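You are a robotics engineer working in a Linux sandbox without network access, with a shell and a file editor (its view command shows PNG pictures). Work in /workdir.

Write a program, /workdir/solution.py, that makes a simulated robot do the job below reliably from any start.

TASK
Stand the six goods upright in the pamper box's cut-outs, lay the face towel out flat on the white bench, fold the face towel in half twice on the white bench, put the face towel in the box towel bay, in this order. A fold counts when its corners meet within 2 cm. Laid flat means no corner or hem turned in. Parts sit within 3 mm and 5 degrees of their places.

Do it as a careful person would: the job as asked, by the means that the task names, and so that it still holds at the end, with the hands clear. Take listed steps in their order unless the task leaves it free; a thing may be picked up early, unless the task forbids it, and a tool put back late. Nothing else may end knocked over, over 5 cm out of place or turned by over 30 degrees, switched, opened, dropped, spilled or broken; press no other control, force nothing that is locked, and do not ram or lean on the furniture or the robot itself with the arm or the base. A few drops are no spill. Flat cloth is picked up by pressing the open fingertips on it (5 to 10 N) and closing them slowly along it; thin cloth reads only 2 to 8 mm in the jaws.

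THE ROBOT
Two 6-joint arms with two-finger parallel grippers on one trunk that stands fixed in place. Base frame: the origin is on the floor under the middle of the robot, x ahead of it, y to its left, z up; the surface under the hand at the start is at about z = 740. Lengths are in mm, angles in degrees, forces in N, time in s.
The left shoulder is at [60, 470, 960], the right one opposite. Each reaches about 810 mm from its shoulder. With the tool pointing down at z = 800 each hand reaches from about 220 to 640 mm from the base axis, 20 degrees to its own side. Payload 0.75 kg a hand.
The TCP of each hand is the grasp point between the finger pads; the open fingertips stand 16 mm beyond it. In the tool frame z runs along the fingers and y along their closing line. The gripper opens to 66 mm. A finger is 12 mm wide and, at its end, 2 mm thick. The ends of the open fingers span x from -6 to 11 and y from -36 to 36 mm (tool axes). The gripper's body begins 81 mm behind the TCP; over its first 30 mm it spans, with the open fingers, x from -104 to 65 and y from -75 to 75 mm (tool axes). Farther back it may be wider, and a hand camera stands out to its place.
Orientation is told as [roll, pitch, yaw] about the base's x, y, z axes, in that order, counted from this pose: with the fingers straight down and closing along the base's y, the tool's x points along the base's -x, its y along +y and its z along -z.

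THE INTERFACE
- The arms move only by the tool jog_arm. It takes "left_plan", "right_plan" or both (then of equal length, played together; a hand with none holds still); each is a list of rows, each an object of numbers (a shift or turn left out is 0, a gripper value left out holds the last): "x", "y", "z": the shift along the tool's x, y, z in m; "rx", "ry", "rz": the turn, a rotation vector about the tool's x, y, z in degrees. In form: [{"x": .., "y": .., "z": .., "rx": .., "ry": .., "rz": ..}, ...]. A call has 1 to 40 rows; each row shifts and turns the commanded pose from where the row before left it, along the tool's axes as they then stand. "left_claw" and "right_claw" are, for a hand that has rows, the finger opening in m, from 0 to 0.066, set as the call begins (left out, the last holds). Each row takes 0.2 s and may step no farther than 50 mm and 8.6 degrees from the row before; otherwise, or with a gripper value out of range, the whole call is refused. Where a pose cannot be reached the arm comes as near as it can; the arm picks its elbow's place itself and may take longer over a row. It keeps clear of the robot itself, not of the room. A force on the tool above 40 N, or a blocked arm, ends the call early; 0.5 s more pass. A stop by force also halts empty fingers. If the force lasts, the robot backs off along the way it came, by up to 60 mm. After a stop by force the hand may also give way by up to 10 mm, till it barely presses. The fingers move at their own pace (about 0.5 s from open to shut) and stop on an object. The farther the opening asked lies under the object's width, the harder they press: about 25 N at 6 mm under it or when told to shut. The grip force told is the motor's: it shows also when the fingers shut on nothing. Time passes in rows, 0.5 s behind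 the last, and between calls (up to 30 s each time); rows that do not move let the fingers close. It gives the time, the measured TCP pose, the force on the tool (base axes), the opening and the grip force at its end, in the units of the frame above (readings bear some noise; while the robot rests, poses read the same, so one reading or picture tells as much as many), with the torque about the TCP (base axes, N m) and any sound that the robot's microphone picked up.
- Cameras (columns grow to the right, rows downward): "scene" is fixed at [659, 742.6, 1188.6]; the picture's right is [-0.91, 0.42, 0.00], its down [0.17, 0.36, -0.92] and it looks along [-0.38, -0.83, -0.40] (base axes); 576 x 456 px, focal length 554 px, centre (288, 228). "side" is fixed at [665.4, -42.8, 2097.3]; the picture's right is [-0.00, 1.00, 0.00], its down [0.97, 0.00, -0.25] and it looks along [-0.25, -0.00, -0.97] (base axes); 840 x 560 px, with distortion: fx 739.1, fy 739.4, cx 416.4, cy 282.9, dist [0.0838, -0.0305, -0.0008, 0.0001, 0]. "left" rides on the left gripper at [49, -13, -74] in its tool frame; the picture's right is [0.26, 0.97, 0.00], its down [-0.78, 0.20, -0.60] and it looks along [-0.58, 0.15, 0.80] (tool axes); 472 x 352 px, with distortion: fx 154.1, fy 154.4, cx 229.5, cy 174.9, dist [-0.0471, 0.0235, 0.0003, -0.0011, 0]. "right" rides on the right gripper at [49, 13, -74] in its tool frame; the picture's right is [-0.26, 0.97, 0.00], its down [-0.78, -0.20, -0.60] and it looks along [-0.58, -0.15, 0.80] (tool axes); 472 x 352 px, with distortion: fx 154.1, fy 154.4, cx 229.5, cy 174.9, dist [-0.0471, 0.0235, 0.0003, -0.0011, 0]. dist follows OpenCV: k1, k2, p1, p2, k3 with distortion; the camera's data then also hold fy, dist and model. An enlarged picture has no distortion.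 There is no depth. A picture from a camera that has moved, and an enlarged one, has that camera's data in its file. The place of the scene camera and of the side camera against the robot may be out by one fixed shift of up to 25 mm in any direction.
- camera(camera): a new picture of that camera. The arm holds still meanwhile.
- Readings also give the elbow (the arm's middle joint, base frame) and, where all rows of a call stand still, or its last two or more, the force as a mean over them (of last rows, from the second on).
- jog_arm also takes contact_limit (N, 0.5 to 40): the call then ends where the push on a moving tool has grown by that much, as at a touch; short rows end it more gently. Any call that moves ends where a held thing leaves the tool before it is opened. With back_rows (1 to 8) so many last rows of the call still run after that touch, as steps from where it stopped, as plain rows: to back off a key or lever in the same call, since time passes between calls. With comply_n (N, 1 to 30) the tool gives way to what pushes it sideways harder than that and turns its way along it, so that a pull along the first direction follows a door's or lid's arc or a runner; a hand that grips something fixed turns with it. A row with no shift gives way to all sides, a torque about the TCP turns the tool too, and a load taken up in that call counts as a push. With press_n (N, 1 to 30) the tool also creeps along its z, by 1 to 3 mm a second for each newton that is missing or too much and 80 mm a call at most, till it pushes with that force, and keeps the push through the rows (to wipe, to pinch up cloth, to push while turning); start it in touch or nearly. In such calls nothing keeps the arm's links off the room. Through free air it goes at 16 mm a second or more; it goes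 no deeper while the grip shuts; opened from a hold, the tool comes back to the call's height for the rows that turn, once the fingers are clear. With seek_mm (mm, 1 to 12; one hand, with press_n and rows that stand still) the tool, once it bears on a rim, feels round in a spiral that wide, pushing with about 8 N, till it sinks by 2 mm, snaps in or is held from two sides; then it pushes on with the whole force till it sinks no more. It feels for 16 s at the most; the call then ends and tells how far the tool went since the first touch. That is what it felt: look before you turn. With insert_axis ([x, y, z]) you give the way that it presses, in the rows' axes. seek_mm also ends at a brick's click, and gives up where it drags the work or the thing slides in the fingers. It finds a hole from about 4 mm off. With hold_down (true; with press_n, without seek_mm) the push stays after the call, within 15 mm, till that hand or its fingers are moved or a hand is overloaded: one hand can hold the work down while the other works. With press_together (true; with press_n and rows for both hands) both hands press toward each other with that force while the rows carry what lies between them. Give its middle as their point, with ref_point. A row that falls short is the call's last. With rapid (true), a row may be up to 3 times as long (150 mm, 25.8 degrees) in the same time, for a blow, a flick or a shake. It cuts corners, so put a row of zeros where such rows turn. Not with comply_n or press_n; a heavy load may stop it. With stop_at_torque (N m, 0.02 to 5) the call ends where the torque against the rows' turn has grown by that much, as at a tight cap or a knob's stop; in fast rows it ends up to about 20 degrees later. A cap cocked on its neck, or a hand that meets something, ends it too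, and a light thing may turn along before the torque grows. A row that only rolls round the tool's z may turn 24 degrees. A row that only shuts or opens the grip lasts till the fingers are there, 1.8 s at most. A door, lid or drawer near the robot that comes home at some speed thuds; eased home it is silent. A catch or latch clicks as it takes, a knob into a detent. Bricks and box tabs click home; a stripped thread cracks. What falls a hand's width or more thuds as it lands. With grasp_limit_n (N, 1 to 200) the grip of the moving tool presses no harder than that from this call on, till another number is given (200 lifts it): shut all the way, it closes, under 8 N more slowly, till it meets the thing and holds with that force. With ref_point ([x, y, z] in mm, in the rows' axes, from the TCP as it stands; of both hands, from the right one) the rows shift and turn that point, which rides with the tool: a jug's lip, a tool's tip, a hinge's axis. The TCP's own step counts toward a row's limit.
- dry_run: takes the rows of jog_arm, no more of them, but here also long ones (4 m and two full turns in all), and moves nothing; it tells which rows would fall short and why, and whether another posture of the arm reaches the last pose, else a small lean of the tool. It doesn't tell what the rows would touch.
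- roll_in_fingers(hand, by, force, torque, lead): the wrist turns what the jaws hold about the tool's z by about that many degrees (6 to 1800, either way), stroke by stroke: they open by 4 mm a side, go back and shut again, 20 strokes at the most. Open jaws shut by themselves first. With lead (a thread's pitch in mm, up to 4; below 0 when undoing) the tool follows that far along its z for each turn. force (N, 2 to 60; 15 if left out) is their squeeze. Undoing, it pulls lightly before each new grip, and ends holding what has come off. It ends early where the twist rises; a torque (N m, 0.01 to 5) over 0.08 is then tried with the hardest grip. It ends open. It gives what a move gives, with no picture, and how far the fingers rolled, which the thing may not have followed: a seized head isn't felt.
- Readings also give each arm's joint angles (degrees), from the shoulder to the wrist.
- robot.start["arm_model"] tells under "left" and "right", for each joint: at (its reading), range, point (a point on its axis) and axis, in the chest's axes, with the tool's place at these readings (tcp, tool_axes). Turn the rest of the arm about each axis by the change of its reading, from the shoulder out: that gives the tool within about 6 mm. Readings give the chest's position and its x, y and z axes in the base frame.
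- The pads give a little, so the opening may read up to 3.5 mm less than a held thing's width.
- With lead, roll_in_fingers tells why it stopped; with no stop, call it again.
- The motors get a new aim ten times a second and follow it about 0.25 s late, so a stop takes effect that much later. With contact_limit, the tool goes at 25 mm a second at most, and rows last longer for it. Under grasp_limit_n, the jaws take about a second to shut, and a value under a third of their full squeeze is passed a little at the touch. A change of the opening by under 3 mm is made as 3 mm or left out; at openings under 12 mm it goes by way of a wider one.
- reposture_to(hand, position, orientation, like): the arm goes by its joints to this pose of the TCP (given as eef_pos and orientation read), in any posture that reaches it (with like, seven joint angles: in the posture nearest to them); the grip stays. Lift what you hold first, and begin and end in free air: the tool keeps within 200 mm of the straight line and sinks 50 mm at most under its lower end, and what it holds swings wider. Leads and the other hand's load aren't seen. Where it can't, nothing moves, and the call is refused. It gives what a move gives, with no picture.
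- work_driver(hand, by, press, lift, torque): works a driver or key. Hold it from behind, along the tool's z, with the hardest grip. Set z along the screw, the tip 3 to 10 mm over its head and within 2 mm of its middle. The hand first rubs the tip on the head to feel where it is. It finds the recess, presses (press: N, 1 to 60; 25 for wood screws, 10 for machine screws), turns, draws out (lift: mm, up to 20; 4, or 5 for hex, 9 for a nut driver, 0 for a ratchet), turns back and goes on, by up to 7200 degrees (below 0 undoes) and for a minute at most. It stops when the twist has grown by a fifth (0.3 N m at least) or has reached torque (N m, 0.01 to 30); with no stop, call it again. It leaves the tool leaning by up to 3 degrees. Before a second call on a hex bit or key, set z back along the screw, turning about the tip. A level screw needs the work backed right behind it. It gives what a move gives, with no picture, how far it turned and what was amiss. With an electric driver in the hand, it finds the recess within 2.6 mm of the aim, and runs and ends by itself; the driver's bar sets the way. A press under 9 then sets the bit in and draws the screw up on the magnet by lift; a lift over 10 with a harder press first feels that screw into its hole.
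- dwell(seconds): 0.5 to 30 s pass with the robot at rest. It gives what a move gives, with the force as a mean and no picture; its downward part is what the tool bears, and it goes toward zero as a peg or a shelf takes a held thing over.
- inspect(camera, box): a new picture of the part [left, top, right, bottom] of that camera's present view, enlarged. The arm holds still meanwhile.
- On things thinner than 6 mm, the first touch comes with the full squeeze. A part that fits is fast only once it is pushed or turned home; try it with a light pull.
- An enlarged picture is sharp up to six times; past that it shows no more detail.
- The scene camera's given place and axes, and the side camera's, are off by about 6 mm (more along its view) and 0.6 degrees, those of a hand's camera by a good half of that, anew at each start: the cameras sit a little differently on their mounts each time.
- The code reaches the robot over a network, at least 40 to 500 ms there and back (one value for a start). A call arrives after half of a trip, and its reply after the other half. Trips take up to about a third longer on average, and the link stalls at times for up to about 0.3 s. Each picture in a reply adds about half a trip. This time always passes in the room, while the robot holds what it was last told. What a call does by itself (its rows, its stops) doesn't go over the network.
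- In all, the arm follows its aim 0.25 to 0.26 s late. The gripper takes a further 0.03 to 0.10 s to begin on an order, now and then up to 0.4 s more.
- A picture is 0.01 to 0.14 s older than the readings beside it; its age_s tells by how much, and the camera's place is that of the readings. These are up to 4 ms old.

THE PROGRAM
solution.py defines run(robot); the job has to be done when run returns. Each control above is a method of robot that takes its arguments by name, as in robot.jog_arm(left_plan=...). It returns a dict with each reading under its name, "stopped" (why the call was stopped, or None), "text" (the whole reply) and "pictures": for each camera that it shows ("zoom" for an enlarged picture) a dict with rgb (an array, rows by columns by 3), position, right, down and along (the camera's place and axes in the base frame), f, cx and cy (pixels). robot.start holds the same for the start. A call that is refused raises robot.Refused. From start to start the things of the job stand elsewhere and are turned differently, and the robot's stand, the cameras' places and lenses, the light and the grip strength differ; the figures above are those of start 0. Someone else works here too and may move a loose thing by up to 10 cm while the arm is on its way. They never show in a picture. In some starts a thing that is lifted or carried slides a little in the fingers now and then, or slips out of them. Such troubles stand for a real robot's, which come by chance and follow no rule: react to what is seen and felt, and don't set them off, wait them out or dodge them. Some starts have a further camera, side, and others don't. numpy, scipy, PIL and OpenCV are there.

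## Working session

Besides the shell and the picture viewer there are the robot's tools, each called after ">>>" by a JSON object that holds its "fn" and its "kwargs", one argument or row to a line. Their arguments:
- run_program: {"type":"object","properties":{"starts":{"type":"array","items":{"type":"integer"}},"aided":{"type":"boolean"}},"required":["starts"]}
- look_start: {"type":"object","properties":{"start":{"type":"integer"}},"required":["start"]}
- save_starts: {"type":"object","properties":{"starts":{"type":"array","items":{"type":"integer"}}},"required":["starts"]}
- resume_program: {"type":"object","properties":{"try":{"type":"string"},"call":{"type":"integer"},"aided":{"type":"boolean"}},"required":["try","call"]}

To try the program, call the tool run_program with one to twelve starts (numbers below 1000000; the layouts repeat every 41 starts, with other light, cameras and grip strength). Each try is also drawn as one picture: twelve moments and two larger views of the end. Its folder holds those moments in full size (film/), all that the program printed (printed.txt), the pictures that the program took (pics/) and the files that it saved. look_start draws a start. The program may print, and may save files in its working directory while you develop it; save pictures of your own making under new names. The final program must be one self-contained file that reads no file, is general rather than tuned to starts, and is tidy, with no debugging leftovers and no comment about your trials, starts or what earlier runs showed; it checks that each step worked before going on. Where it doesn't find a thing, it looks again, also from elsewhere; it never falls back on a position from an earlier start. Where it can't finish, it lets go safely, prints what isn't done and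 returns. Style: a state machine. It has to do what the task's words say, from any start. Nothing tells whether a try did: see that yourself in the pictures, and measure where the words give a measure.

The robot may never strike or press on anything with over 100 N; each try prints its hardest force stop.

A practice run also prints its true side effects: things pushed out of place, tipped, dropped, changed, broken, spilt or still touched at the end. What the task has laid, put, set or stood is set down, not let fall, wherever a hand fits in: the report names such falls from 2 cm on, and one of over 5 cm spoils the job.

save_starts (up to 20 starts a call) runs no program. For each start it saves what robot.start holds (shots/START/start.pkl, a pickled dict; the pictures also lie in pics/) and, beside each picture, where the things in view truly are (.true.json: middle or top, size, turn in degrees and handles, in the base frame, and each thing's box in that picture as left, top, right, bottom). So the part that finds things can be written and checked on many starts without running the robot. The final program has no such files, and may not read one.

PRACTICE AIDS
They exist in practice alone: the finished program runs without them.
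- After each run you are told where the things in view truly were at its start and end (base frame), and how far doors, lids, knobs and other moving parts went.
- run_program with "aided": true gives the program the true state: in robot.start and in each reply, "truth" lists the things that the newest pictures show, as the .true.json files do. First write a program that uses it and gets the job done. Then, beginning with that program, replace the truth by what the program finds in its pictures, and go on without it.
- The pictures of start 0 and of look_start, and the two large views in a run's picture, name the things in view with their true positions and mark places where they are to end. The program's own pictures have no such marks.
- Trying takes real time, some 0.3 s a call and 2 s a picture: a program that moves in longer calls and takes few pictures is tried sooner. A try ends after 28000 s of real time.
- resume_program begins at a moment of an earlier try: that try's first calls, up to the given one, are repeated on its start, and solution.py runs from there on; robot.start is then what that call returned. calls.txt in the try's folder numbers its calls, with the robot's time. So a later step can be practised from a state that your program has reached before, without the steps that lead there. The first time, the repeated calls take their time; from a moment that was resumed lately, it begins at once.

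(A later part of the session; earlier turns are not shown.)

>>> {"fn": "run_program", "kwargs": {
  "starts": [100,101,102,103,104,105,106,107,108,109,110,111],
  "aided": true
}}

```text
start 100: the program ran to its end; ended at 2295 s after 1055 calls; force stops 0; side effects: none; picture: runs/097_start100/film.png
truly, at the start (base frame, mm): pamper box middle [506.0, 17.0, 760.0], turned -113.0 degrees; lip balm middle [420.0, -172.0, 773.0], turned 111.0 degrees; guest soap middle [256.0, -270.0, 764.0], turned 0.0 degrees; salts tube middle [646.0, -210.0, 784.0], turned -23.0 degrees; butter tin middle [512.0, -351.0, 761.0], turned -19.0 degrees; bath oil bottle middle [264.0, -63.0, 781.0], turned 12.0 degrees; beeswax candle middle [384.0, -259.0, 764.0], turned -17.0 degrees; face towel middle [434.0, 374.0, 763.0], its own corners [[502.0, 365.0, 760.0], [426.0, 333.0, 743.0], [487.0, 335.0, 743.0], [396.0, 513.0, 744.0]], 22% lying open; white bench top [540.0, 110.0, 740.0], turned -90.0 degrees; box towel bay top [446.0, 42.0, 744.0], turned -113.0 degrees
truly, at the end (base frame, mm): pamper box middle [515.0, 7.0, 760.0], turned -115.0 degrees; lip balm middle [602.0, 39.0, 787.0], turned 62.0 degrees; guest soap middle [575.0, -19.0, 778.0], turned 65.0 degrees; salts tube middle [546.0, -79.0, 798.0], turned -41.0 degrees; butter tin middle [656.0, 8.0, 775.0], turned -67.0 degrees; bath oil bottle middle [630.0, -48.0, 795.0], turned -26.0 degrees; beeswax candle middle [603.0, -102.0, 778.0], turned 5.0 degrees; face towel middle [423.0, 251.0, 755.0], its own corners [[368.0, 92.0, 746.0], [453.0, 245.0, 742.0], [428.0, 432.0, 748.0], [392.0, 274.0, 743.0]], 36% lying open; white bench top [540.0, 110.0, 740.0], turned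 -90.0 degrees; box towel bay top [456.0, 35.0, 744.0], turned -115.0 degrees
Stopped because the towel would not lie as it should.
Not done: the towel is not folded twice; the towel is not in the bay.

start 101: the program ran to its end; ended at 2299 s after 1001 calls; force stops 2, the hardest at 44 N; side effects: none; picture: runs/097_start101/film.png
truly, at the start (base frame, mm): pamper box middle [404.0, -124.0, 760.0], turned -99.0 degrees; lip balm middle [682.0, -197.0, 773.0], turned 157.0 degrees; guest soap middle [362.0, -375.0, 764.0], turned -144.0 degrees; salts tube middle [251.0, -408.0, 784.0], turned 5.0 degrees; butter tin middle [357.0, -453.0, 761.0], turned 172.0 degrees; bath oil bottle middle [269.0, -352.0, 781.0], turned -84.0 degrees; beeswax candle middle [467.0, -352.0, 764.0], turned 6.0 degrees; face towel middle [399.0, 238.0, 761.0], its own corners [[460.0, 265.0, 760.0], [421.0, 197.0, 743.0], [468.0, 228.0, 743.0], [292.0, 339.0, 745.0]], 24% lying open; white bench top [540.0, 10.0, 740.0], turned -90.0 degrees; box towel bay top [340.0, -115.0, 744.0], turned -99.0 degrees
truly, at the end (base frame, mm): pamper box middle [414.0, -131.0, 760.0], turned -101.0 degrees; lip balm middle [491.0, -79.0, 787.0], turned -146.0 degrees; guest soap middle [479.0, -143.0, 778.0], turned -101.0 degrees; salts tube middle [465.0, -208.0, 798.0], turned 21.0 degrees; butter tin middle [551.0, -97.0, 775.0], turned -57.0 degrees; bath oil bottle middle [539.0, -157.0, 795.0], turned -101.0 degrees; beeswax candle middle [527.0, -216.0, 778.0], turned 19.0 degrees; face towel middle [343.0, 77.0, 755.0], its own corners [[353.0, 276.0, 749.0], [283.0, 88.0, 743.0], [274.0, 30.0, 744.0], [446.0, -3.0, 743.0]], 34% lying open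; white bench top [540.0, 10.0, 740.0], turned -90.0 degrees; box towel bay top [350.0, -118.0, 744.0], turned -101.0 degrees
Stopped because the towel would not lie as it should.
Not done: the towel is not folded twice; the towel is not in the bay.

start 102: the program ran to its end; ended at 719 s after 373 calls; force stops 0; side effects: none; picture: runs/097_start102/film.png
truly, at the start (base frame, mm): pamper box middle [508.0, -58.0, 760.0], turned -92.0 degrees; lip balm middle [567.0, -205.0, 773.0], turned -146.0 degrees; guest soap middle [486.0, -251.0, 764.0], turned -152.0 degrees; salts tube middle [417.0, -307.0, 784.0], turned -52.0 degrees; butter tin middle [278.0, -445.0, 761.0], turned -144.0 degrees; bath oil bottle middle [359.0, -255.0, 781.0], turned 133.0 degrees; beeswax candle middle [504.0, -501.0, 764.0], turned 175.0 degrees; face towel middle [395.0, 288.0, 761.0], its own corners [[463.0, 307.0, 757.0], [410.0, 246.0, 742.0], [475.0, 262.0, 743.0], [291.0, 391.0, 743.0]], 24% lying open; white bench top [540.0, 10.0, 740.0], turned -90.0 degrees; box towel bay top [443.0, -56.0, 744.0], turned -92.0 degrees
truly, at the end (base frame, mm): pamper box middle [516.0, -68.0, 760.0], turned -94.0 degrees; lip balm middle [586.0, -7.0, 787.0], turned -114.0 degrees; guest soap middle [581.0, -71.0, 778.0], turned -94.0 degrees; salts tube middle [576.0, -137.0, 798.0], turned -33.0 degrees; butter tin middle [647.0, -16.0, 775.0], turned 158.0 degrees; bath oil bottle middle [644.0, -78.0, 795.0], turned 176.0 degrees; beeswax candle middle [639.0, -138.0, 778.0], turned -154.0 degrees; face towel middle [445.0, -57.0, 756.0], its own corners [[376.0, -130.0, 754.0], [373.0, -133.0, 761.0], [369.0, -122.0, 771.0], [378.0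, -121.0, 747.0]], 27% lying open; white bench top [540.0, 10.0, 740.0], turned -90.0 degrees; box towel bay top [452.0, -63.0, 744.0], turned -94.0 degrees

start 103: the program ran to its end; ended at 1494 s after 657 calls; force stops 0; side effects: none; picture: runs/097_start103/film.png
truly, at the start (base frame, mm): pamper box middle [500.0, -5.0, 760.0], turned 100.0 degrees; lip balm middle [345.0, -205.0, 773.0], turned -42.0 degrees; guest soap middle [281.0, -222.0, 764.0], turned -27.0 degrees; salts tube middle [432.0, -273.0, 784.0], turned 164.0 degrees; butter tin middle [384.0, -390.0, 761.0], turned 107.0 degrees; bath oil bottle middle [589.0, -288.0, 781.0], turned 126.0 degrees; beeswax candle middle [492.0, -223.0, 764.0], turned -99.0 degrees; face towel middle [422.0, 358.0, 761.0], its own corners [[489.0, 374.0, 766.0], [431.0, 312.0, 742.0], [503.0, 314.0, 743.0], [337.0, 467.0, 743.0]], 25% lying open; white bench top [540.0, 110.0, 740.0], turned -90.0 degrees; box towel bay top [564.0, 7.0, 744.0], turned 100.0 degrees
truly, at the end (base frame, mm): pamper box middle [500.0, -11.0, 760.0], turned 101.0 degrees; lip balm middle [449.0, -88.0, 787.0], turned -23.0 degrees; guest soap middle [437.0, -26.0, 778.0], turned 101.0 degrees; salts tube middle [424.0, 41.0, 798.0], turned 130.0 degrees; butter tin middle [387.0, -95.0, 775.0], turned 105.0 degrees; bath oil bottle middle [375.0, -35.0, 795.0], turned -167.0 degrees; beeswax candle middle [364.0, 24.0, 778.0], turned -79.0 degrees; face towel middle [562.0, -4.0, 756.0], its own corners [[650.0, -48.0, 755.0], [652.0, -61.0, 760.0], [638.0, -63.0, 768.0], [642.0, -54.0, 747.0]], 28% lying open; white bench top [540.0, 110.0, 740.0], turned -90.0 degrees; box towel bay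 top [564.0, 1.0, 744.0], turned 101.0 degrees

start 104: the program ran to its end; ended at 1431 s after 635 calls; force stops 0; side effects: none; picture: runs/097_start104/film.png
truly, at the start (base frame, mm): pamper box middle [513.0, -24.0, 760.0], turned 81.0 degrees; lip balm middle [486.0, -305.0, 773.0], turned 112.0 degrees; guest soap middle [422.0, -282.0, 764.0], turned 127.0 degrees; salts tube middle [282.0, -372.0, 784.0], turned 158.0 degrees; butter tin middle [316.0, -275.0, 761.0], turned -80.0 degrees; bath oil bottle middle [527.0, -399.0, 781.0], turned 43.0 degrees; beeswax candle middle [629.0, -246.0, 764.0], turned -116.0 degrees; face towel middle [461.0, 272.0, 761.0], its own corners [[529.0, 289.0, 766.0], [486.0, 216.0, 743.0], [545.0, 251.0, 743.0], [360.0, 374.0, 743.0]], 26% lying open; white bench top [590.0, 60.0, 740.0], turned -90.0 degrees; box towel bay top [577.0, -35.0, 744.0], turned 81.0 degrees
truly, at the end (base frame, mm): pamper box middle [513.0, -28.0, 760.0], turned 82.0 degrees; lip balm middle [440.0, -85.0, 787.0], turned 158.0 degrees; guest soap middle [447.0, -21.0, 778.0], turned -98.0 degrees; salts tube middle [456.0, 44.0, 798.0], turned -81.0 degrees; butter tin middle [379.0, -72.0, 775.0], turned -83.0 degrees; bath oil bottle middle [386.0, -10.0, 795.0], turned 83.0 degrees; beeswax candle middle [395.0, 49.0, 778.0], turned -98.0 degrees; face towel middle [570.0, -41.0, 756.0], its own corners [[628.0, -121.0, 768.0], [646.0, -116.0, 752.0], [642.0, -102.0, 752.0], [632.0, -114.0, 747.0]], 28% lying open; white bench top [590.0, 60.0, 740.0], turned -90.0 degrees; box towel bay top [577.0, -37.0, 744.0], turned 82.0 degrees

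start 105: the program ran to its end; ended at 1543 s after 688 calls; force stops 1, the hardest at 40 N; side effects: none; picture: runs/097_start105/film.png
truly, at the start (base frame, mm): pamper box middle [473.0, -26.0, 760.0], turned -67.0 degrees; lip balm middle [411.0, -228.0, 773.0], turned -31.0 degrees; guest soap middle [436.0, -328.0, 764.0], turned 8.0 degrees; salts tube middle [344.0, -353.0, 784.0], turned -29.0 degrees; butter tin middle [330.0, -277.0, 761.0], turned -105.0 degrees; bath oil bottle middle [242.0, -229.0, 781.0], turned 170.0 degrees; beeswax candle middle [501.0, -243.0, 764.0], turned -37.0 degrees; face towel middle [341.0, 306.0, 763.0], its own corners [[418.0, 336.0, 743.0], [354.0, 266.0, 742.0], [417.0, 276.0, 743.0], [253.0, 406.0, 743.0]], 23% lying open; white bench top [490.0, 60.0, 740.0], turned -90.0 degrees; box towel bay top [414.0, -51.0, 744.0], turned -67.0 degrees
truly, at the end (base frame, mm): pamper box middle [479.0, -32.0, 760.0], turned -69.0 degrees; lip balm middle [516.0, 53.0, 787.0], turned -55.0 degrees; guest soap middle [539.0, -6.0, 778.0], turned 112.0 degrees; salts tube middle [562.0, -69.0, 798.0], turned -14.0 degrees; butter tin middle [575.0, 71.0, 775.0], turned 43.0 degrees; bath oil bottle middle [598.0, 14.0, 795.0], turned -158.0 degrees; beeswax candle middle [620.0, -42.0, 778.0], turned -69.0 degrees; face towel middle [410.0, -52.0, 756.0], its own corners [[388.0, -152.0, 764.0], [385.0, -148.0, 758.0], [376.0, -141.0, 749.0], [379.0, -144.0, 774.0]], 27% lying open; white bench top [490.0, 60.0, 740.0], turned -90.0 degrees; box towel bay top [418.0, -56.0, 744.0], turned -69.0 degrees

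start 106: the program ran to its end; ended at 2481 s after 1466 calls; force stops 1, the hardest at 40 N; side effects: none; picture: runs/097_start106/film.png
truly, at the start (base frame, mm): pamper box middle [402.0, 0.0, 760.0], turned -93.0 degrees; lip balm middle [689.0, -335.0, 773.0], turned 136.0 degrees; guest soap middle [333.0, -383.0, 764.0], turned 141.0 degrees; salts tube middle [531.0, -277.0, 784.0], turned -136.0 degrees; butter tin middle [426.0, -271.0, 761.0], turned 11.0 degrees; bath oil bottle middle [247.0, -323.0, 781.0], turned 121.0 degrees; beeswax candle middle [585.0, -216.0, 764.0], turned -175.0 degrees; face towel middle [453.0, 229.0, 763.0], its own corners [[526.0, 258.0, 760.0], [472.0, 184.0, 743.0], [526.0, 206.0, 743.0], [354.0, 321.0, 743.0]], 23% lying open; white bench top [540.0, 60.0, 740.0], turned -90.0 degrees; box towel bay top [337.0, 4.0, 744.0], turned -93.0 degrees
truly, at the end (base frame, mm): pamper box middle [409.0, -6.0, 760.0], turned -96.0 degrees; lip balm middle [480.0, 53.0, 787.0], turned -171.0 degrees; guest soap middle [474.0, -10.0, 778.0], turned -96.0 degrees; salts tube middle [466.0, -78.0, 798.0], turned -104.0 degrees; butter tin middle [542.0, 41.0, 775.0], turned -41.0 degrees; bath oil bottle middle [535.0, -20.0, 795.0], turned 174.0 degrees; beeswax candle middle [529.0, -80.0, 778.0], turned 84.0 degrees; face towel middle [343.0, 3.0, 756.0], its own corners [[274.0, -60.0, 769.0], [268.0, -63.0, 750.0], [274.0, -70.0, 755.0], [272.0, -72.0, 760.0]], 27% lying open; white bench top [540.0, 60.0, 740.0], turned -90.0 degrees; box towel bay top [344.0, 1.0, 744.0], turned -96.0 degrees

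start 107: the program ran to its end; ended at 960 s after 448 calls; force stops 0; side effects: none; picture: runs/097_start107/film.png
truly, at the start (base frame, mm): pamper box middle [427.0, 49.0, 760.0], turned 99.0 degrees; lip balm middle [526.0, -249.0, 773.0], turned 165.0 degrees; guest soap middle [287.0, -262.0, 764.0], turned -14.0 degrees; salts tube middle [243.0, -110.0, 784.0], turned 160.0 degrees; butter tin middle [335.0, -187.0, 761.0], turned 145.0 degrees; bath oil bottle middle [533.0, -153.0, 781.0], turned 42.0 degrees; beeswax candle middle [614.0, -152.0, 764.0], turned 46.0 degrees; face towel middle [361.0, 322.0, 761.0], its own corners [[429.0, 340.0, 766.0], [386.0, 266.0, 743.0], [445.0, 301.0, 743.0], [260.0, 424.0, 743.0]], 26% lying open; white bench top [490.0, 110.0, 740.0], turned -90.0 degrees; box towel bay top [491.0, 59.0, 744.0], turned 99.0 degrees
truly, at the end (base frame, mm): pamper box middle [429.0, 43.0, 760.0], turned 100.0 degrees; lip balm middle [375.0, -33.0, 787.0], turned -164.0 degrees; guest soap middle [365.0, 30.0, 778.0], turned 100.0 degrees; salts tube middle [354.0, 96.0, 798.0], turned 94.0 degrees; butter tin middle [314.0, -38.0, 775.0], turned 154.0 degrees; bath oil bottle middle [304.0, 22.0, 795.0], turned 100.0 degrees; beeswax candle middle [294.0, 82.0, 778.0], turned 40.0 degrees; face towel middle [498.0, 48.0, 756.0], its own corners [[586.0, 3.0, 756.0], [583.0, -11.0, 766.0], [575.0, -17.0, 769.0], [576.0, -4.0, 747.0]], 27% lying open; white bench top [490.0, 110.0, 740.0], turned -90.0 degrees; box towel bay top [493.0, 54.0, 744.0], turned 100.0 degrees

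start 108: the program ran to its end; ended at 1792 s after 831 calls; force stops 0; side effects: none; picture: runs/097_start108/film.png
truly, at the start (base frame, mm): pamper box middle [411.0, 0.0, 760.0], turned -81.0 degrees; lip balm middle [642.0, -233.0, 773.0], turned 17.0 degrees; guest soap middle [542.0, -378.0, 764.0], turned 157.0 degrees; salts tube middle [423.0, -254.0, 784.0], turned 145.0 degrees; butter tin middle [252.0, -246.0, 761.0], turned 35.0 degrees; bath oil bottle middle [350.0, -369.0, 781.0], turned 120.0 degrees; beeswax candle middle [550.0, -214.0, 764.0], turned 38.0 degrees; face towel middle [454.0, 321.0, 762.0], its own corners [[517.0, 354.0, 772.0], [469.0, 279.0, 742.0], [534.0, 307.0, 743.0], [349.0, 416.0, 743.0]], 25% lying open; white bench top [540.0, 110.0, 740.0], turned -90.0 degrees; box towel bay top [347.0, -10.0, 744.0], turned -81.0 degrees
truly, at the end (base frame, mm): pamper box middle [415.0, -6.0, 760.0], turned -83.0 degrees; lip balm middle [471.0, 67.0, 787.0], turned 44.0 degrees; guest soap middle [479.0, 4.0, 778.0], turned -83.0 degrees; salts tube middle [487.0, -62.0, 798.0], turned 159.0 degrees; butter tin middle [534.0, 70.0, 775.0], turned -26.0 degrees; bath oil bottle middle [542.0, 9.0, 795.0], turned -173.0 degrees; beeswax candle middle [549.0, -50.0, 778.0], turned 37.0 degrees; face towel middle [346.0, -12.0, 756.0], its own corners [[296.0, -98.0, 755.0], [290.0, -99.0, 761.0], [287.0, -89.0, 770.0], [290.0, -87.0, 747.0]], 27% lying open; white bench top [540.0, 110.0, 740.0], turned -90.0 degrees; box towel bay top [351.0, -14.0, 744.0], turned -83.0 degrees

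start 109: the program ran to its end; ended at 768 s after 381 calls; force stops 0; side effects: none; picture: runs/097_start109/film.png
truly, at the start (base frame, mm): pamper box middle [481.0, -34.0, 760.0], turned -89.0 degrees; lip balm middle [694.0, -122.0, 773.0], turned 3.0 degrees; guest soap middle [597.0, -300.0, 764.0], turned 95.0 degrees; salts tube middle [553.0, -365.0, 784.0], turned 84.0 degrees; butter tin middle [465.0, -270.0, 761.0], turned -81.0 degrees; bath oil bottle middle [259.0, -315.0, 781.0], turned -10.0 degrees; beeswax candle middle [307.0, -439.0, 764.0], turned -125.0 degrees; face towel middle [448.0, 156.0, 763.0], its own corners [[519.0, 172.0, 770.0], [453.0, 107.0, 743.0], [519.0, 112.0, 743.0], [373.0, 270.0, 743.0]], 25% lying open; white bench top [540.0, 10.0, 740.0], turned -90.0 degrees; box towel bay top [416.0, -35.0, 744.0], turned -89.0 degrees
truly, at the end (base frame, mm): pamper box middle [486.0, -41.0, 760.0], turned -91.0 degrees; lip balm middle [552.0, 23.0, 787.0], turned 61.0 degrees; guest soap middle [551.0, -40.0, 778.0], turned 89.0 degrees; salts tube middle [549.0, -107.0, 798.0], turned 90.0 degrees; butter tin middle [614.0, 16.0, 775.0], turned -103.0 degrees; bath oil bottle middle [613.0, -44.0, 795.0], turned 89.0 degrees; beeswax candle middle [611.0, -105.0, 778.0], turned -91.0 degrees; face towel middle [422.0, -37.0, 756.0], its own corners [[353.0, -109.0, 755.0], [354.0, -116.0, 761.0], [351.0, -106.0, 770.0], [350.0, -98.0, 747.0]], 27% lying open; white bench top [540.0, 10.0, 740.0], turned -90.0 degrees; box towel bay top [421.0, -40.0, 744.0], turned -91.0 degrees

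start 110: the program ran to its end; ended at 2577 s after 1090 calls; force stops 1, the hardest at 40 N; side effects: none; picture: runs/097_start110/film.png
truly, at the start (base frame, mm): pamper box middle [392.0, -74.0, 760.0], turned -77.0 degrees; lip balm middle [445.0, -370.0, 773.0], turned -155.0 degrees; guest soap middle [252.0, -316.0, 764.0], turned -145.0 degrees; salts tube middle [354.0, -327.0, 784.0], turned -14.0 degrees; butter tin middle [701.0, -198.0, 761.0], turned 175.0 degrees; bath oil bottle middle [719.0, -327.0, 781.0], turned -22.0 degrees; beeswax candle middle [320.0, -402.0, 764.0], turned -104.0 degrees; face towel middle [442.0, 227.0, 761.0], its own corners [[507.0, 256.0, 756.0], [459.0, 193.0, 742.0], [511.0, 198.0, 743.0], [321.0, 310.0, 743.0]], 24% lying open; white bench top [540.0, 10.0, 740.0], turned -90.0 degrees; box towel bay top [328.0, -88.0, 744.0], turned -77.0 degrees
truly, at the end (base frame, mm): pamper box middle [400.0, -79.0, 760.0], turned -80.0 degrees; lip balm middle [453.0, -3.0, 787.0], turned -124.0 degrees; guest soap middle [463.0, -66.0, 778.0], turned -80.0 degrees; salts tube middle [475.0, -132.0, 798.0], turned -4.0 degrees; butter tin middle [514.0, 3.0, 775.0], turned -154.0 degrees; bath oil bottle middle [526.0, -57.0, 795.0], turned 100.0 degrees; beeswax candle middle [536.0, -117.0, 778.0], turned -80.0 degrees; face towel middle [424.0, 125.0, 753.0], its own corners [[343.0, 242.0, 753.0], [330.0, 243.0, 743.0], [400.0, 130.0, 743.0], [437.0, 108.0, 743.0]], 34% lying open; white bench top [540.0, 10.0, 740.0], turned -90.0 degrees; box towel bay top [336.0, -90.0, 744.0], turned -80.0 degrees
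Stopped because the towel would not lie as it should.
Not done: the towel is not folded twice; the towel is not in the bay.

start 111: the program ran to its end; ended at 1837 s after 869 calls; force stops 3, the hardest at 40 N; side effects: none; picture: runs/097_start111/film.png
truly, at the start (base frame, mm): pamper box middle [509.0, 79.0, 760.0], turned -87.0 degrees; lip balm middle [564.0, -248.0, 773.0], turned -118.0 degrees; guest soap middle [343.0, -285.0, 764.0], turned 83.0 degrees; salts tube middle [517.0, -253.0, 784.0], turned -6.0 degrees; butter tin middle [399.0, -145.0, 761.0], turned 128.0 degrees; bath oil bottle middle [289.0, -134.0, 781.0], turned -149.0 degrees; beeswax candle middle [530.0, -189.0, 764.0], turned 90.0 degrees; face towel middle [447.0, 375.0, 762.0], its own corners [[524.0, 411.0, 753.0], [471.0, 334.0, 743.0], [528.0, 343.0, 743.0], [336.0, 455.0, 743.0]], 25% lying open; white bench top [540.0, 110.0, 740.0], turned -90.0 degrees; box towel bay top [445.0, 75.0, 744.0], turned -87.0 degrees
truly, at the end (base frame, mm): pamper box middle [506.0, 59.0, 760.0], turned -89.0 degrees; lip balm middle [571.0, 125.0, 787.0], turned -64.0 degrees; guest soap middle [571.0, 61.0, 778.0], turned 91.0 degrees; salts tube middle [572.0, -6.0, 798.0], turned 2.0 degrees; butter tin middle [633.0, 120.0, 775.0], turned 68.0 degrees; bath oil bottle middle [633.0, 59.0, 795.0], turned -180.0 degrees; beeswax candle middle [634.0, -1.0, 778.0], turned 151.0 degrees; face towel middle [439.0, 61.0, 756.0], its own corners [[369.0, -6.0, 747.0], [369.0, -6.0, 770.0], [373.0, -16.0, 764.0], [371.0, -17.0, 753.0]], 26% lying open; white bench top [540.0, 110.0, 740.0], turned -90.0 degrees; box towel bay top [441.0, 58.0,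 744.0], turned -89.0 degrees
```

```bash
cd /workdir; python3 - 097 < f2.py | cut -c1-170; cat chain.py; python3 - 097 < chain.py
```

```text
097 100  [-10.92 12.08] [-9.77 2.93] near [ 8. 12.] far [ 3. 11.] -> 2nd [ 4. 11.] 3rd [11.  0.] top [-6.  2.] 17.0 lean 0 ('5.0', '9.0]')
097 100  [-4.8 11.09] [-13.94 3.25] near [10.  7.] far [ 4. 15.] -> 2nd [ 6. 14.] 3rd [5. 1.] top [-5.  5.] 14.9 lean 16 ('6.5', '6.4]')
097 101  [6.18 13.92] [-5.92 6.08] near [13. -5.] far [6. 7.] -> 2nd [7. 7.] 3rd [10.  6.] top [-8. 13.] 18.7 lean 0 ('5.9', '5.9]')
097 101  [1.44 12.08] [-6.13 2.72] near [ 9. -0.] far [3. 7.] -> 2nd [3. 6.] 3rd [15. -1.] top [2. 3.] 15.0 lean 16 ('6.3', '4.4]')
097 101  [-1.65 15.95] [-9.28 6.63] near [14.  1.] far [7. 9.] -> 2nd [8. 7.] 3rd [14. -1.] top [-1.  8.] 17.5 lean 16 ('4.2', '33.2]')
097 102  [-7.22 12.88] [-2.05 2.97] near [10.  7.] far [1. 3.] -> 2nd [2. 3.] 3rd [ 9. -2.] top [-7.  1.] 16.0 lean 0 ('4.4', '29.9]')
097 103  [-5.13 11.94] [-5.03 2.94] near [9. 8.] far [3. 4.] -> 2nd [2. 4.] 3rd [ 4. -4.] top [-11.  -2.] 15.1 lean 24 ('6.3', '9.6]')
097 104  [-18.68 16.37] [-14.96 2.3] near [14. 20.] far [ 2. 16.] -> 2nd [ 2. 16.] 3rd [9. 1.] top [-6.  3.] 16.6 lean 16 ('4.3', '32.7]')
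097 105  [-4.4 11.25] [-6.83 3.38] near [7. 8.] far [3. 7.] -> 2nd [3. 7.] 3rd [5. 1.] top [-13.   4.] 18.1 lean 16 ('5.3', '4.8]')
097 105  [-6.51 13.25] [-14.84 4.55] near [11.  7.] far [ 3. 15.] -> 2nd [ 8. 10.] 3rd [14. 10.] top [-1.  9.] 17.0 lean 0 ('3.4', '32.5]')
097 106  [-4.41 14.89] [-10.19 6.72] near [13.  5.] far [ 7. 10.] -> 2nd [7. 9.] 3rd [10.  1.] top [-3.  7.] 14.3 lean 16 ('4.6', '24.2]')
097 107  [-7.22 15.9] [-12.04 2.83] near [12.  8.] far [ 3. 11.] -> 2nd [5. 6.] 3rd [ 5. -0.] top [-4.  3.] 9.5 lean 24 ('6.0', '4.5]')
097 108  [-3.67 14.09] [-8.88 5.21] near [11.  5.] far [6. 9.] -> 2nd [6. 8.] 3rd [ 8. -0.] top [-4.  6.] 13.4 lean 16 ('4.1', '32.7]')
097 109  [-5.18 13.94] [-5.1 7.94] near [12.  6.] far [7. 6.] -> 2nd [8. 5.] 3rd [17.  9.] top [3. 9.] 19.4 lean 0 ('6.2', '3.5]')
097 110  [-1.8 15.93] [-9.39 7.54] near [12.  2.] far [8. 9.] -> 2nd [8. 8.] 3rd [6. 7.] top [-8. 19.] 20.2 lean 0 ('3.6', '29.3]')
097 110  [-2.43 13.93] [-9.09 2.72] near [11.  5.] far [3. 9.] -> 2nd [3. 9.] 3rd [ 6. -8.] top [-15.  -5.] 23.4 lean 16 ('4.2', '28.8]')
097 110  [-13.28 16.79] [-7.11 6.88] near [14. 16.] far [7. 6.] -> 2nd [7. 6.] 3rd [20.  4.] top [0. 4.] 20.6 lean 16 ('4.2', '28.3]')
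097 111  [-9.02 14.65] [-6.64 5.47] near [13.  9.] far [5. 7.] -> 2nd [5. 6.] 3rd [ 2. -0.] top [-7.  0.] 13.4 lean 16 ('5.8', '2.5]')
097 111  [-3.8 13.51] [-2.59 7.63] near [10.  5.] far [9. 3.] -> 2nd [9. 3.] 3rd [8. 5.] top [-0.  5.] 9.2 lean 0 ('5.1', '3.8]')
mean [11.3  6.6  4.8  8.5  5.5  7.5  9.4  1.5 -4.9  4.9 16.3]
sd [2.  5.3 2.1 3.7 2.2 3.3 4.7 4.3 4.8 5.2 3.5]
3rd-top x [ 0.4  0.  -0.6 -0.2 14.2] res 3.3
3rd-top y [-0.4  0.4 -0.  -0.2 -3.5] res 2.3
top x [ 0.1  0.1  1.   0.2 -4.9] res 4.3
top y [ 0.1 -0.4  1.4  0.6  4.9] res 3.5
spread [ 0.5 -0.1 -0.3 -0.  16.3] res 3.4
import sys,glob,re,numpy as np,ast
def corners(l):
    m=re.search(r'T (\[\[.*\]\])',l);return np.array(ast.literal_eval(m[1].replace(' ',',')),float)
for d in sorted(sum([glob.glob(f'runs/{a}*') for a in sys.argv[1:]],[])):
    L=open(d+'/log.txt').read().splitlines();out=[];st=''
    for l in L:
        w=l.split()
        if w[2]=='==': st=w[3]
        if w[2]=='tips' and '| T' in l: C=corners(l)
        if w[2]=='pair':
            P=np.array([list(map(float,t.split())) for t in re.findall(r'\[([^\[\]]*)\]',l)[:2]]);m=re.findall(r'\[([^\[\]]*)\]',l)[2].split()
            D=np.linalg.norm(P[:,None,:2]-C[:,:2],axis=2);k=D.argmin(1);n=(D.min(1)<16).sum()
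            kind=('D' if (k[0]-k[1])%2==0 else 'A') if n==2 else str(n)
            kind+='j' if '1.0' in m else 'h' if '0.4' in m else ''
            out.append(f'{kind}@{w[0]}' if w[-1]=='None' else f'd{abs(float(w[-1])):.0f}')
        if w[2]=='pinched' and st=='spread': out.append('<'+','.join(re.findall(r'\[(-?[\d.]+) ',l[:l.index('|')]))+'>')
        if w[2]=='unfold': out.append('U'+w[3][:-1])
        if w[2]=='laid': out.append('('+re.search(r'open (\S+)',l)[1]+')')
        if w[2]=='TROUBLE' and out: out.append('!!'+w[0]+'['+' '.join(w[3:])[:50]+']')
        if w[2]=='FLAT' or w[2]=='==' and st=='fold' and out[-1][0]!='F': out.append('FLAT\n   ')
    print(d[5:].replace('_start','s'),L[-1].split()[1],' '.join(out).replace(' <','<').replace(' (','('))
097s100 2291 d0 1h@299<3.5,9.2>(0.37) Aj@330<2.0,3.5>(0.97) FLAT
    U6.2(0.36) 1@500<3.5,6.2>(0.55) d52 Aj@550<4.0,4.5>(0.98) FLAT
    U7.8(0.37) d9 1@810<3.2,5.0>(0.75) Aj@842<4.0,4.8>(0.96) Aj@870<3.0,4.0>(0.97) FLAT
    U4.2(0.43) d0
097s101 2295 d0 1@219<4.5,4.2>(0.73) d31 Aj@273<3.8,4.5>(0.96) FLAT
    U2.8(0.53) A@438<2.8,4.5>(0.92) d0 FLAT
    !!659[the fingers did not get all four layers] U7.3(0.62) 0j@702<6.6,7.3>(0.73) d24 Aj@758<4.2,3.8>(0.99) FLAT
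    U7.0(0.38) 1@967<5.2,7.3>(0.37)
097s102 715 d19 1@214<7.5,4.4>(0.98) FLAT
   
097s103 1489 d13 d4 A@474<5.4,4.0>(0.98) FLAT
   
097s104 1426 d22 1h@210<4.0,8.6>(0.57) d31 Aj@273<2.2,3.6>(0.97) FLAT
    U0.7 U7.9(0.33) 0@421<6.1,7.6>(0.62) Aj@452<3.6,3.6>(0.98) FLAT
   
097s105 1539 d5 A@218<4.2,4.2>(0.99) FLAT
    U5.7(0.54) A@447<7.2,6.1>(0.72) d0 Aj@501<3.8,4.9>(0.95) FLAT
    !!631[the fingers did not get all four layers]
097s106 2477 d0 1@1028<4.4,8.2>(0.57) 1j@1063<8.6,4.6>(0.62) U4.4(0.52) d0 d9 0@1169<4.4,6.7>(0.6) U4.4 !!1216[stopped in row 4(left hand): the held thing left ] Aj@1232<4.2,4.4>(0.94) Aj@1259<4.2,4.2>(0.97) FLAT
    !!1409[the fingers did not get all four layers]
097s107 955 d21 d5 A@263<4.2,4.2>(0.97) FLAT
   
097s108 1788 d24 d11 A@239<3.5,4.1>(0.97) FLAT
    !!347[a pose is out of reach] FLAT
    !!367[a pose is out of reach] FLAT
    !!386[a pose is out of reach] FLAT
    !!405[a pose is out of reach] FLAT
    !!424[a pose is out of reach] FLAT
    !!443[a pose is out of reach] FLAT
    !!461[a pose is out of reach] FLAT
    !!480[a pose is out of reach] FLAT
    !!499[a pose is out of reach] FLAT
    !!518[a pose is out of reach] FLAT
    !!537[a pose is out of reach] FLAT
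    !!556[a pose is out of reach] FLAT
    !!575[a pose is out of reach] FLAT
    !!594[a pose is out of reach] FLAT
    !!613[a pose is out of reach] FLAT
    !!632[a pose is out of reach] FLAT
    !!651[a pose is out of reach] FLAT
    !!671[a pose is out of reach] FLAT
    !!690[a pose is out of reach] FLAT
    !!709[a pose is out of reach] FLAT
   
097s109 764 d9 A@215<3.9,4.1>(0.97) FLAT
   
097s110 2573 d0 1h@211<3.3,5.7>(0.73) d0 Aj@271<3.9,3.9>(0.95) Aj@374<4.2,3.9>(1.0) FLAT
    U7.8(0.37) A@522<3.0,5.1>(0.83) Aj@554<4.5,5.4>(0.94) FLAT
    U6.9(0.31) 1@746<5.1,4.8> !!756[stopped in row 21(left hand): the held thing left] 0j@774<8.4,5.4>(0.49) U6.3(0.46) 1@830<3.9,7.2>(0.85) d0 Aj@884<4.2,3.6>(0.97) 1j@912<4.5,3.9>(0.98) FLAT
    U6.9(0.37)
097s111 1833 d24 1@259<7.1,4.1>(0.96) FLAT
    U0.0 U12.2(0.29) d8 A@510<5.1,4.4>(0.46) 1h@538<4.4,6.8> !!549[a pose is out of reach] d52 1@591<4.4,7.1>(0.48) U7.5(0.41) 1h@654<3.1,3.1>(0.97) FLAT
   
```

```bash
cd /workdir && for d in runs/097*; do echo "$d looks $(grep -c '== inspect_towel' $d/log.txt) $(grep -m1 '== park_box' $d/log.txt | cut -c1-10)"; grep -E " gap |TROUBLE| bay " $d/log.txt | cut -c1-110; done
```

```text
runs/097_start100 looks 31 255   388 
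157   240 TROUBLE the butter tin does not go into its cut-out
471   895 gap 22.82 SPREAD 18.4 3:[0.0 0.0] 2:[5.0 -9.0] 1:[-7.0 -8.0] 0:[6.0 4.0] z [ 3.  8. 10. 22.]
737  1547 gap 13.04 SPREAD 15.7 1:[0.0 0.0] 0:[5.0 -13.0] 3:[-3.0 -3.0] 2:[8.0 2.0] z [ 3. 13. 19. 22.]
759  1595 bay 116.14
runs/097_start101 looks 33 172   276 
 47    84 TROUBLE the butter tin is not where it was
410   848 gap 21.70 SPREAD 19.9 3:[0.0 0.0] 2:[0.0 -9.0] 1:[-2.0 -11.0] 0:[15.0 -0.0] z [ 3. 11. 17. 23.]
652  1430 gap 19.42 SPREAD 15.2 3:[0.0 0.0] 0:[1.0 -7.0] 1:[-11.0 -8.0] 2:[1.0 1.0] z [ 3.  8. 12. 24.]
659  1440 TROUBLE the fingers did not get all four layers
675  1484 gap 22.26 SPREAD 16.1 3:[0.0 0.0] 0:[1.0 -4.0] 1:[-12.0 -4.0] 2:[-1.0 7.0] z [ 3.  9. 16. 30.]
916  2093 gap 19.44 SPREAD 17.0 3:[0.0 0.0] 2:[-2.0 -10.0] 1:[-11.0 -9.0] 0:[5.0 -2.0] z [ 3.  9. 13. 23.]
939  2141 bay 91.93
runs/097_start102 looks 7 170   264 
334   644 gap 19.01 SPREAD 17.5 3:[0.0 0.0] 0:[-1.0 -3.0] 1:[-9.0 -5.0] 2:[5.0 5.0] z [ 4. 12. 19. 23.]
356   691 bay 86.54
358   694 gap 13.25 SPREAD 12.6 3:[0.0 0.0] 0:[-7.0 -5.0] 1:[-12.0 -5.0] 2:[-7.0 6.0] z [ 7. 14. 21. 31.]
runs/097_start103 looks 9 402   839 
 75   158 TROUBLE not all goods are to be seen
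115   250 TROUBLE not all goods are to be seen
155   343 TROUBLE not all goods are to be seen
200   444 TROUBLE not all goods are to be seen
245   546 TROUBLE stopped in row 5 (right hand): the held thing left the tool; the commanded pose is now the m
269   602 TROUBLE the butter tin is not where it was
618  1399 gap 15.69 SPREAD 15.6 3:[0.0 0.0] 0:[1.0 -4.0] 1:[-6.0 1.0] 2:[7.0 8.0] z [ 3. 11. 17. 21.]
640  1457 bay 82.00
642  1464 gap 14.88 SPREAD 19.1 3:[0.0 0.0] 0:[-4.0 -9.0] 1:[-12.0 1.0] 2:[-1.0 10.0] z [ 7. 15. 20. 28.]
runs/097_start104 looks 16 166   273 
596  1356 gap 14.98 SPREAD 16.1 3:[0.0 0.0] 1:[-6.0 -7.0] 2:[9.0 -13.0] 0:[7.0 2.0] z [ 3.  6.  8. 22.]
618  1398 bay 84.64
620  1402 gap 2.59 SPREAD 23.4 3:[0.0 0.0] 1:[-10.0 -8.0] 2:[2.0 -16.0] 0:[-2.0 7.0] z [ 7. 12. 12. 28.]
runs/097_start105 looks 18 175   292 
394   822 gap 19.51 SPREAD 19.2 3:[0.0 0.0] 0:[3.0 -7.0] 1:[-2.0 -4.0] 2:[14.0 7.0] z [ 4. 12. 18. 26.]
416   865 bay 82.01
418   868 gap 21.50 SPREAD 18.4 3:[0.0 0.0] 0:[-5.0 -10.0] 1:[-8.0 -7.0] 2:[2.0 7.0] z [ 7. 15. 21. 31.]
624  1416 gap 16.39 SPREAD 16.3 2:[0.0 0.0] 1:[1.0 -11.0] 0:[-3.0 -16.0] 3:[7.0 -4.0] z [ 5. 16. 23. 29.]
631  1427 TROUBLE the fingers did not get all four layers
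647  1467 gap 16.04 SPREAD 15.0 2:[0.0 0.0] 1:[-1.0 -10.0] 0:[-7.0 -13.0] 3:[3.0 -5.0] z [ 7. 16. 23. 29.]
669  1510 bay 87.79
671  1513 gap 15.91 SPREAD 16.3 2:[0.0 0.0] 1:[-5.0 -10.0] 0:[-8.0 -14.0] 3:[-1.0 -3.0] z [ 9. 18. 24. 34.]
runs/097_start106 looks 17 984  1399 
 79   129 TROUBLE stopped in row 8 (right hand): the held thing left the tool; the commanded pose is now the m
 99   171 TROUBLE a pose is out of reach
251   425 TROUBLE the beeswax candle is no longer where it was
852  1205 TROUBLE stopped in row 4 (right hand): the held thing left the tool; the commanded pose is now the m
931  1327 TROUBLE stopped in row 5 (right hand): the held thing left the tool; the commanded pose is now the m
1216  1896 TROUBLE stopped in row 4 (left hand): the held thing left the tool; the commanded pose is now the m
1402  2356 gap 13.95 SPREAD 15.8 1:[0.0 0.0] 2:[1.0 -12.0] 3:[-6.0 -8.0] 0:[9.0 -2.0] z [ 3.  8. 13. 22.]
1409  2365 TROUBLE the fingers did not get all four layers
1425  2401 gap 14.06 SPREAD 12.8 2:[0.0 0.0] 1:[1.0 11.0] 3:[-3.0 2.0] 0:[9.0 6.0] z [11. 12. 17. 24.]
1447  2450 bay 83.55
1449  2452 gap 14.40 SPREAD 12.0 1:[0.0 0.0] 2:[-2.0 -9.0] 3:[-5.0 -9.0] 0:[5.0 -2.0] z [10. 15. 20. 29.]
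runs/097_start107 looks 9 191   323 
156   266 TROUBLE stopped in row 6 (right hand): the held thing left the tool; the commanded pose is now the m
407   872 gap 10.99 SPREAD 12.6 3:[0.0 0.0] 0:[0.0 -8.0] 1:[-3.0 -4.0] 2:[7.0 3.0] z [ 3. 11. 19. 22.]
429   923 bay 82.01
431   926 gap 1.61 SPREAD 23.3 3:[0.0 0.0] 0:[-4.0 -12.0] 1:[-10.0 1.0] 2:[-6.0 11.0] z [ 7. 16. 26. 29.]
runs/097_start108 looks 30 170   263 
347   660 TROUBLE a pose is out of reach
367   707 TROUBLE a pose is out of reach
386   752 TROUBLE a pose is out of reach
405   798 TROUBLE a pose is out of reach
424   844 TROUBLE a pose is out of reach
443   890 TROUBLE a pose is out of reach
461   934 TROUBLE a pose is out of reach
480   980 TROUBLE a pose is out of reach
499  1026 TROUBLE a pose is out of reach
518  1071 TROUBLE a pose is out of reach
537  1117 TROUBLE a pose is out of reach
556  1162 TROUBLE a pose is out of reach
575  1208 TROUBLE a pose is out of reach
594  1253 TROUBLE a pose is out of reach
613  1299 TROUBLE a pose is out of reach
632  1344 TROUBLE a pose is out of reach
651  1390 TROUBLE a pose is out of reach
671  1438 TROUBLE a pose is out of reach
690  1483 TROUBLE a pose is out of reach
709  1529 TROUBLE a pose is out of reach
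790  1712 gap 14.40 SPREAD 15.0 3:[0.0 0.0] 0:[1.0 -9.0] 1:[-6.0 -6.0] 2:[7.0 1.0] z [ 3. 14. 20. 25.]
812  1758 bay 81.34
814  1764 gap 12.31 SPREAD 12.8 3:[0.0 0.0] 0:[-5.0 -11.0] 1:[-10.0 -6.0] 2:[-3.0 1.0] z [ 7. 15. 21. 30.]
runs/097_start109 looks 7 169   277 
340   689 gap 18.56 SPREAD 19.0 3:[0.0 0.0] 0:[-2.0 -9.0] 1:[-7.0 -18.0] 2:[4.0 -7.0] z [ 3. 11. 17. 22.]
362   736 bay 81.23
364   739 gap 12.98 SPREAD 18.7 3:[0.0 0.0] 0:[-6.0 -10.0] 1:[-11.0 -15.0] 2:[-4.0 -6.0] z [ 7. 15. 21. 30.]
runs/097_start110 looks 36 169   263 
494  1026 gap 20.66 SPREAD 20.0 0:[0.0 0.0] 3:[-1.0 -12.0] 1:[19.0 -7.0] 2:[1.0 -9.0] z [ 3.  9. 23. 23.]
718  1566 gap 19.95 SPREAD 24.1 1:[0.0 0.0] 2:[3.0 -8.0] 3:[-11.0 3.0] 0:[7.0 16.0] z [ 5. 11. 14. 23.]
756  1689 TROUBLE stopped in row 21 (left hand): the held thing left the tool; the commanded pose is now the m
1056  2500 gap 21.21 SPREAD 21.5 3:[0.0 0.0] 1:[-11.0 -18.0] 2:[-1.0 -10.0] 0:[4.0 -2.0] z [ 3.  8.  8. 22.]
runs/097_start111 looks 23 215   333 
428   798 gap 14.06 SPREAD 15.3 3:[0.0 0.0] 0:[0.0 -7.0] 1:[-1.0 -1.0] 2:[7.0 6.0] z [ 4. 14. 19. 25.]
450   845 bay 81.87
452   848 gap 20.08 SPREAD 20.2 3:[0.0 0.0] 0:[-6.0 -12.0] 1:[-4.0 -2.0] 2:[-0.0 8.0] z [ 7. 15. 23. 31.]
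549  1111 TROUBLE a pose is out of reach
830  1760 gap 10.57 SPREAD 10.0 0:[0.0 0.0] 3:[-4.0 -8.0] 2:[-2.0 -9.0] 1:[4.0 -3.0] z [ 3.  8. 22. 24.]
852  1806 bay 79.90
854  1810 gap 12.18 SPREAD 12.1 0:[0.0 0.0] 3:[-7.0 -9.0] 2:[-5.0 -11.0] 1:[-1.0 -1.0] z [ 7. 13. 25. 30.]
```

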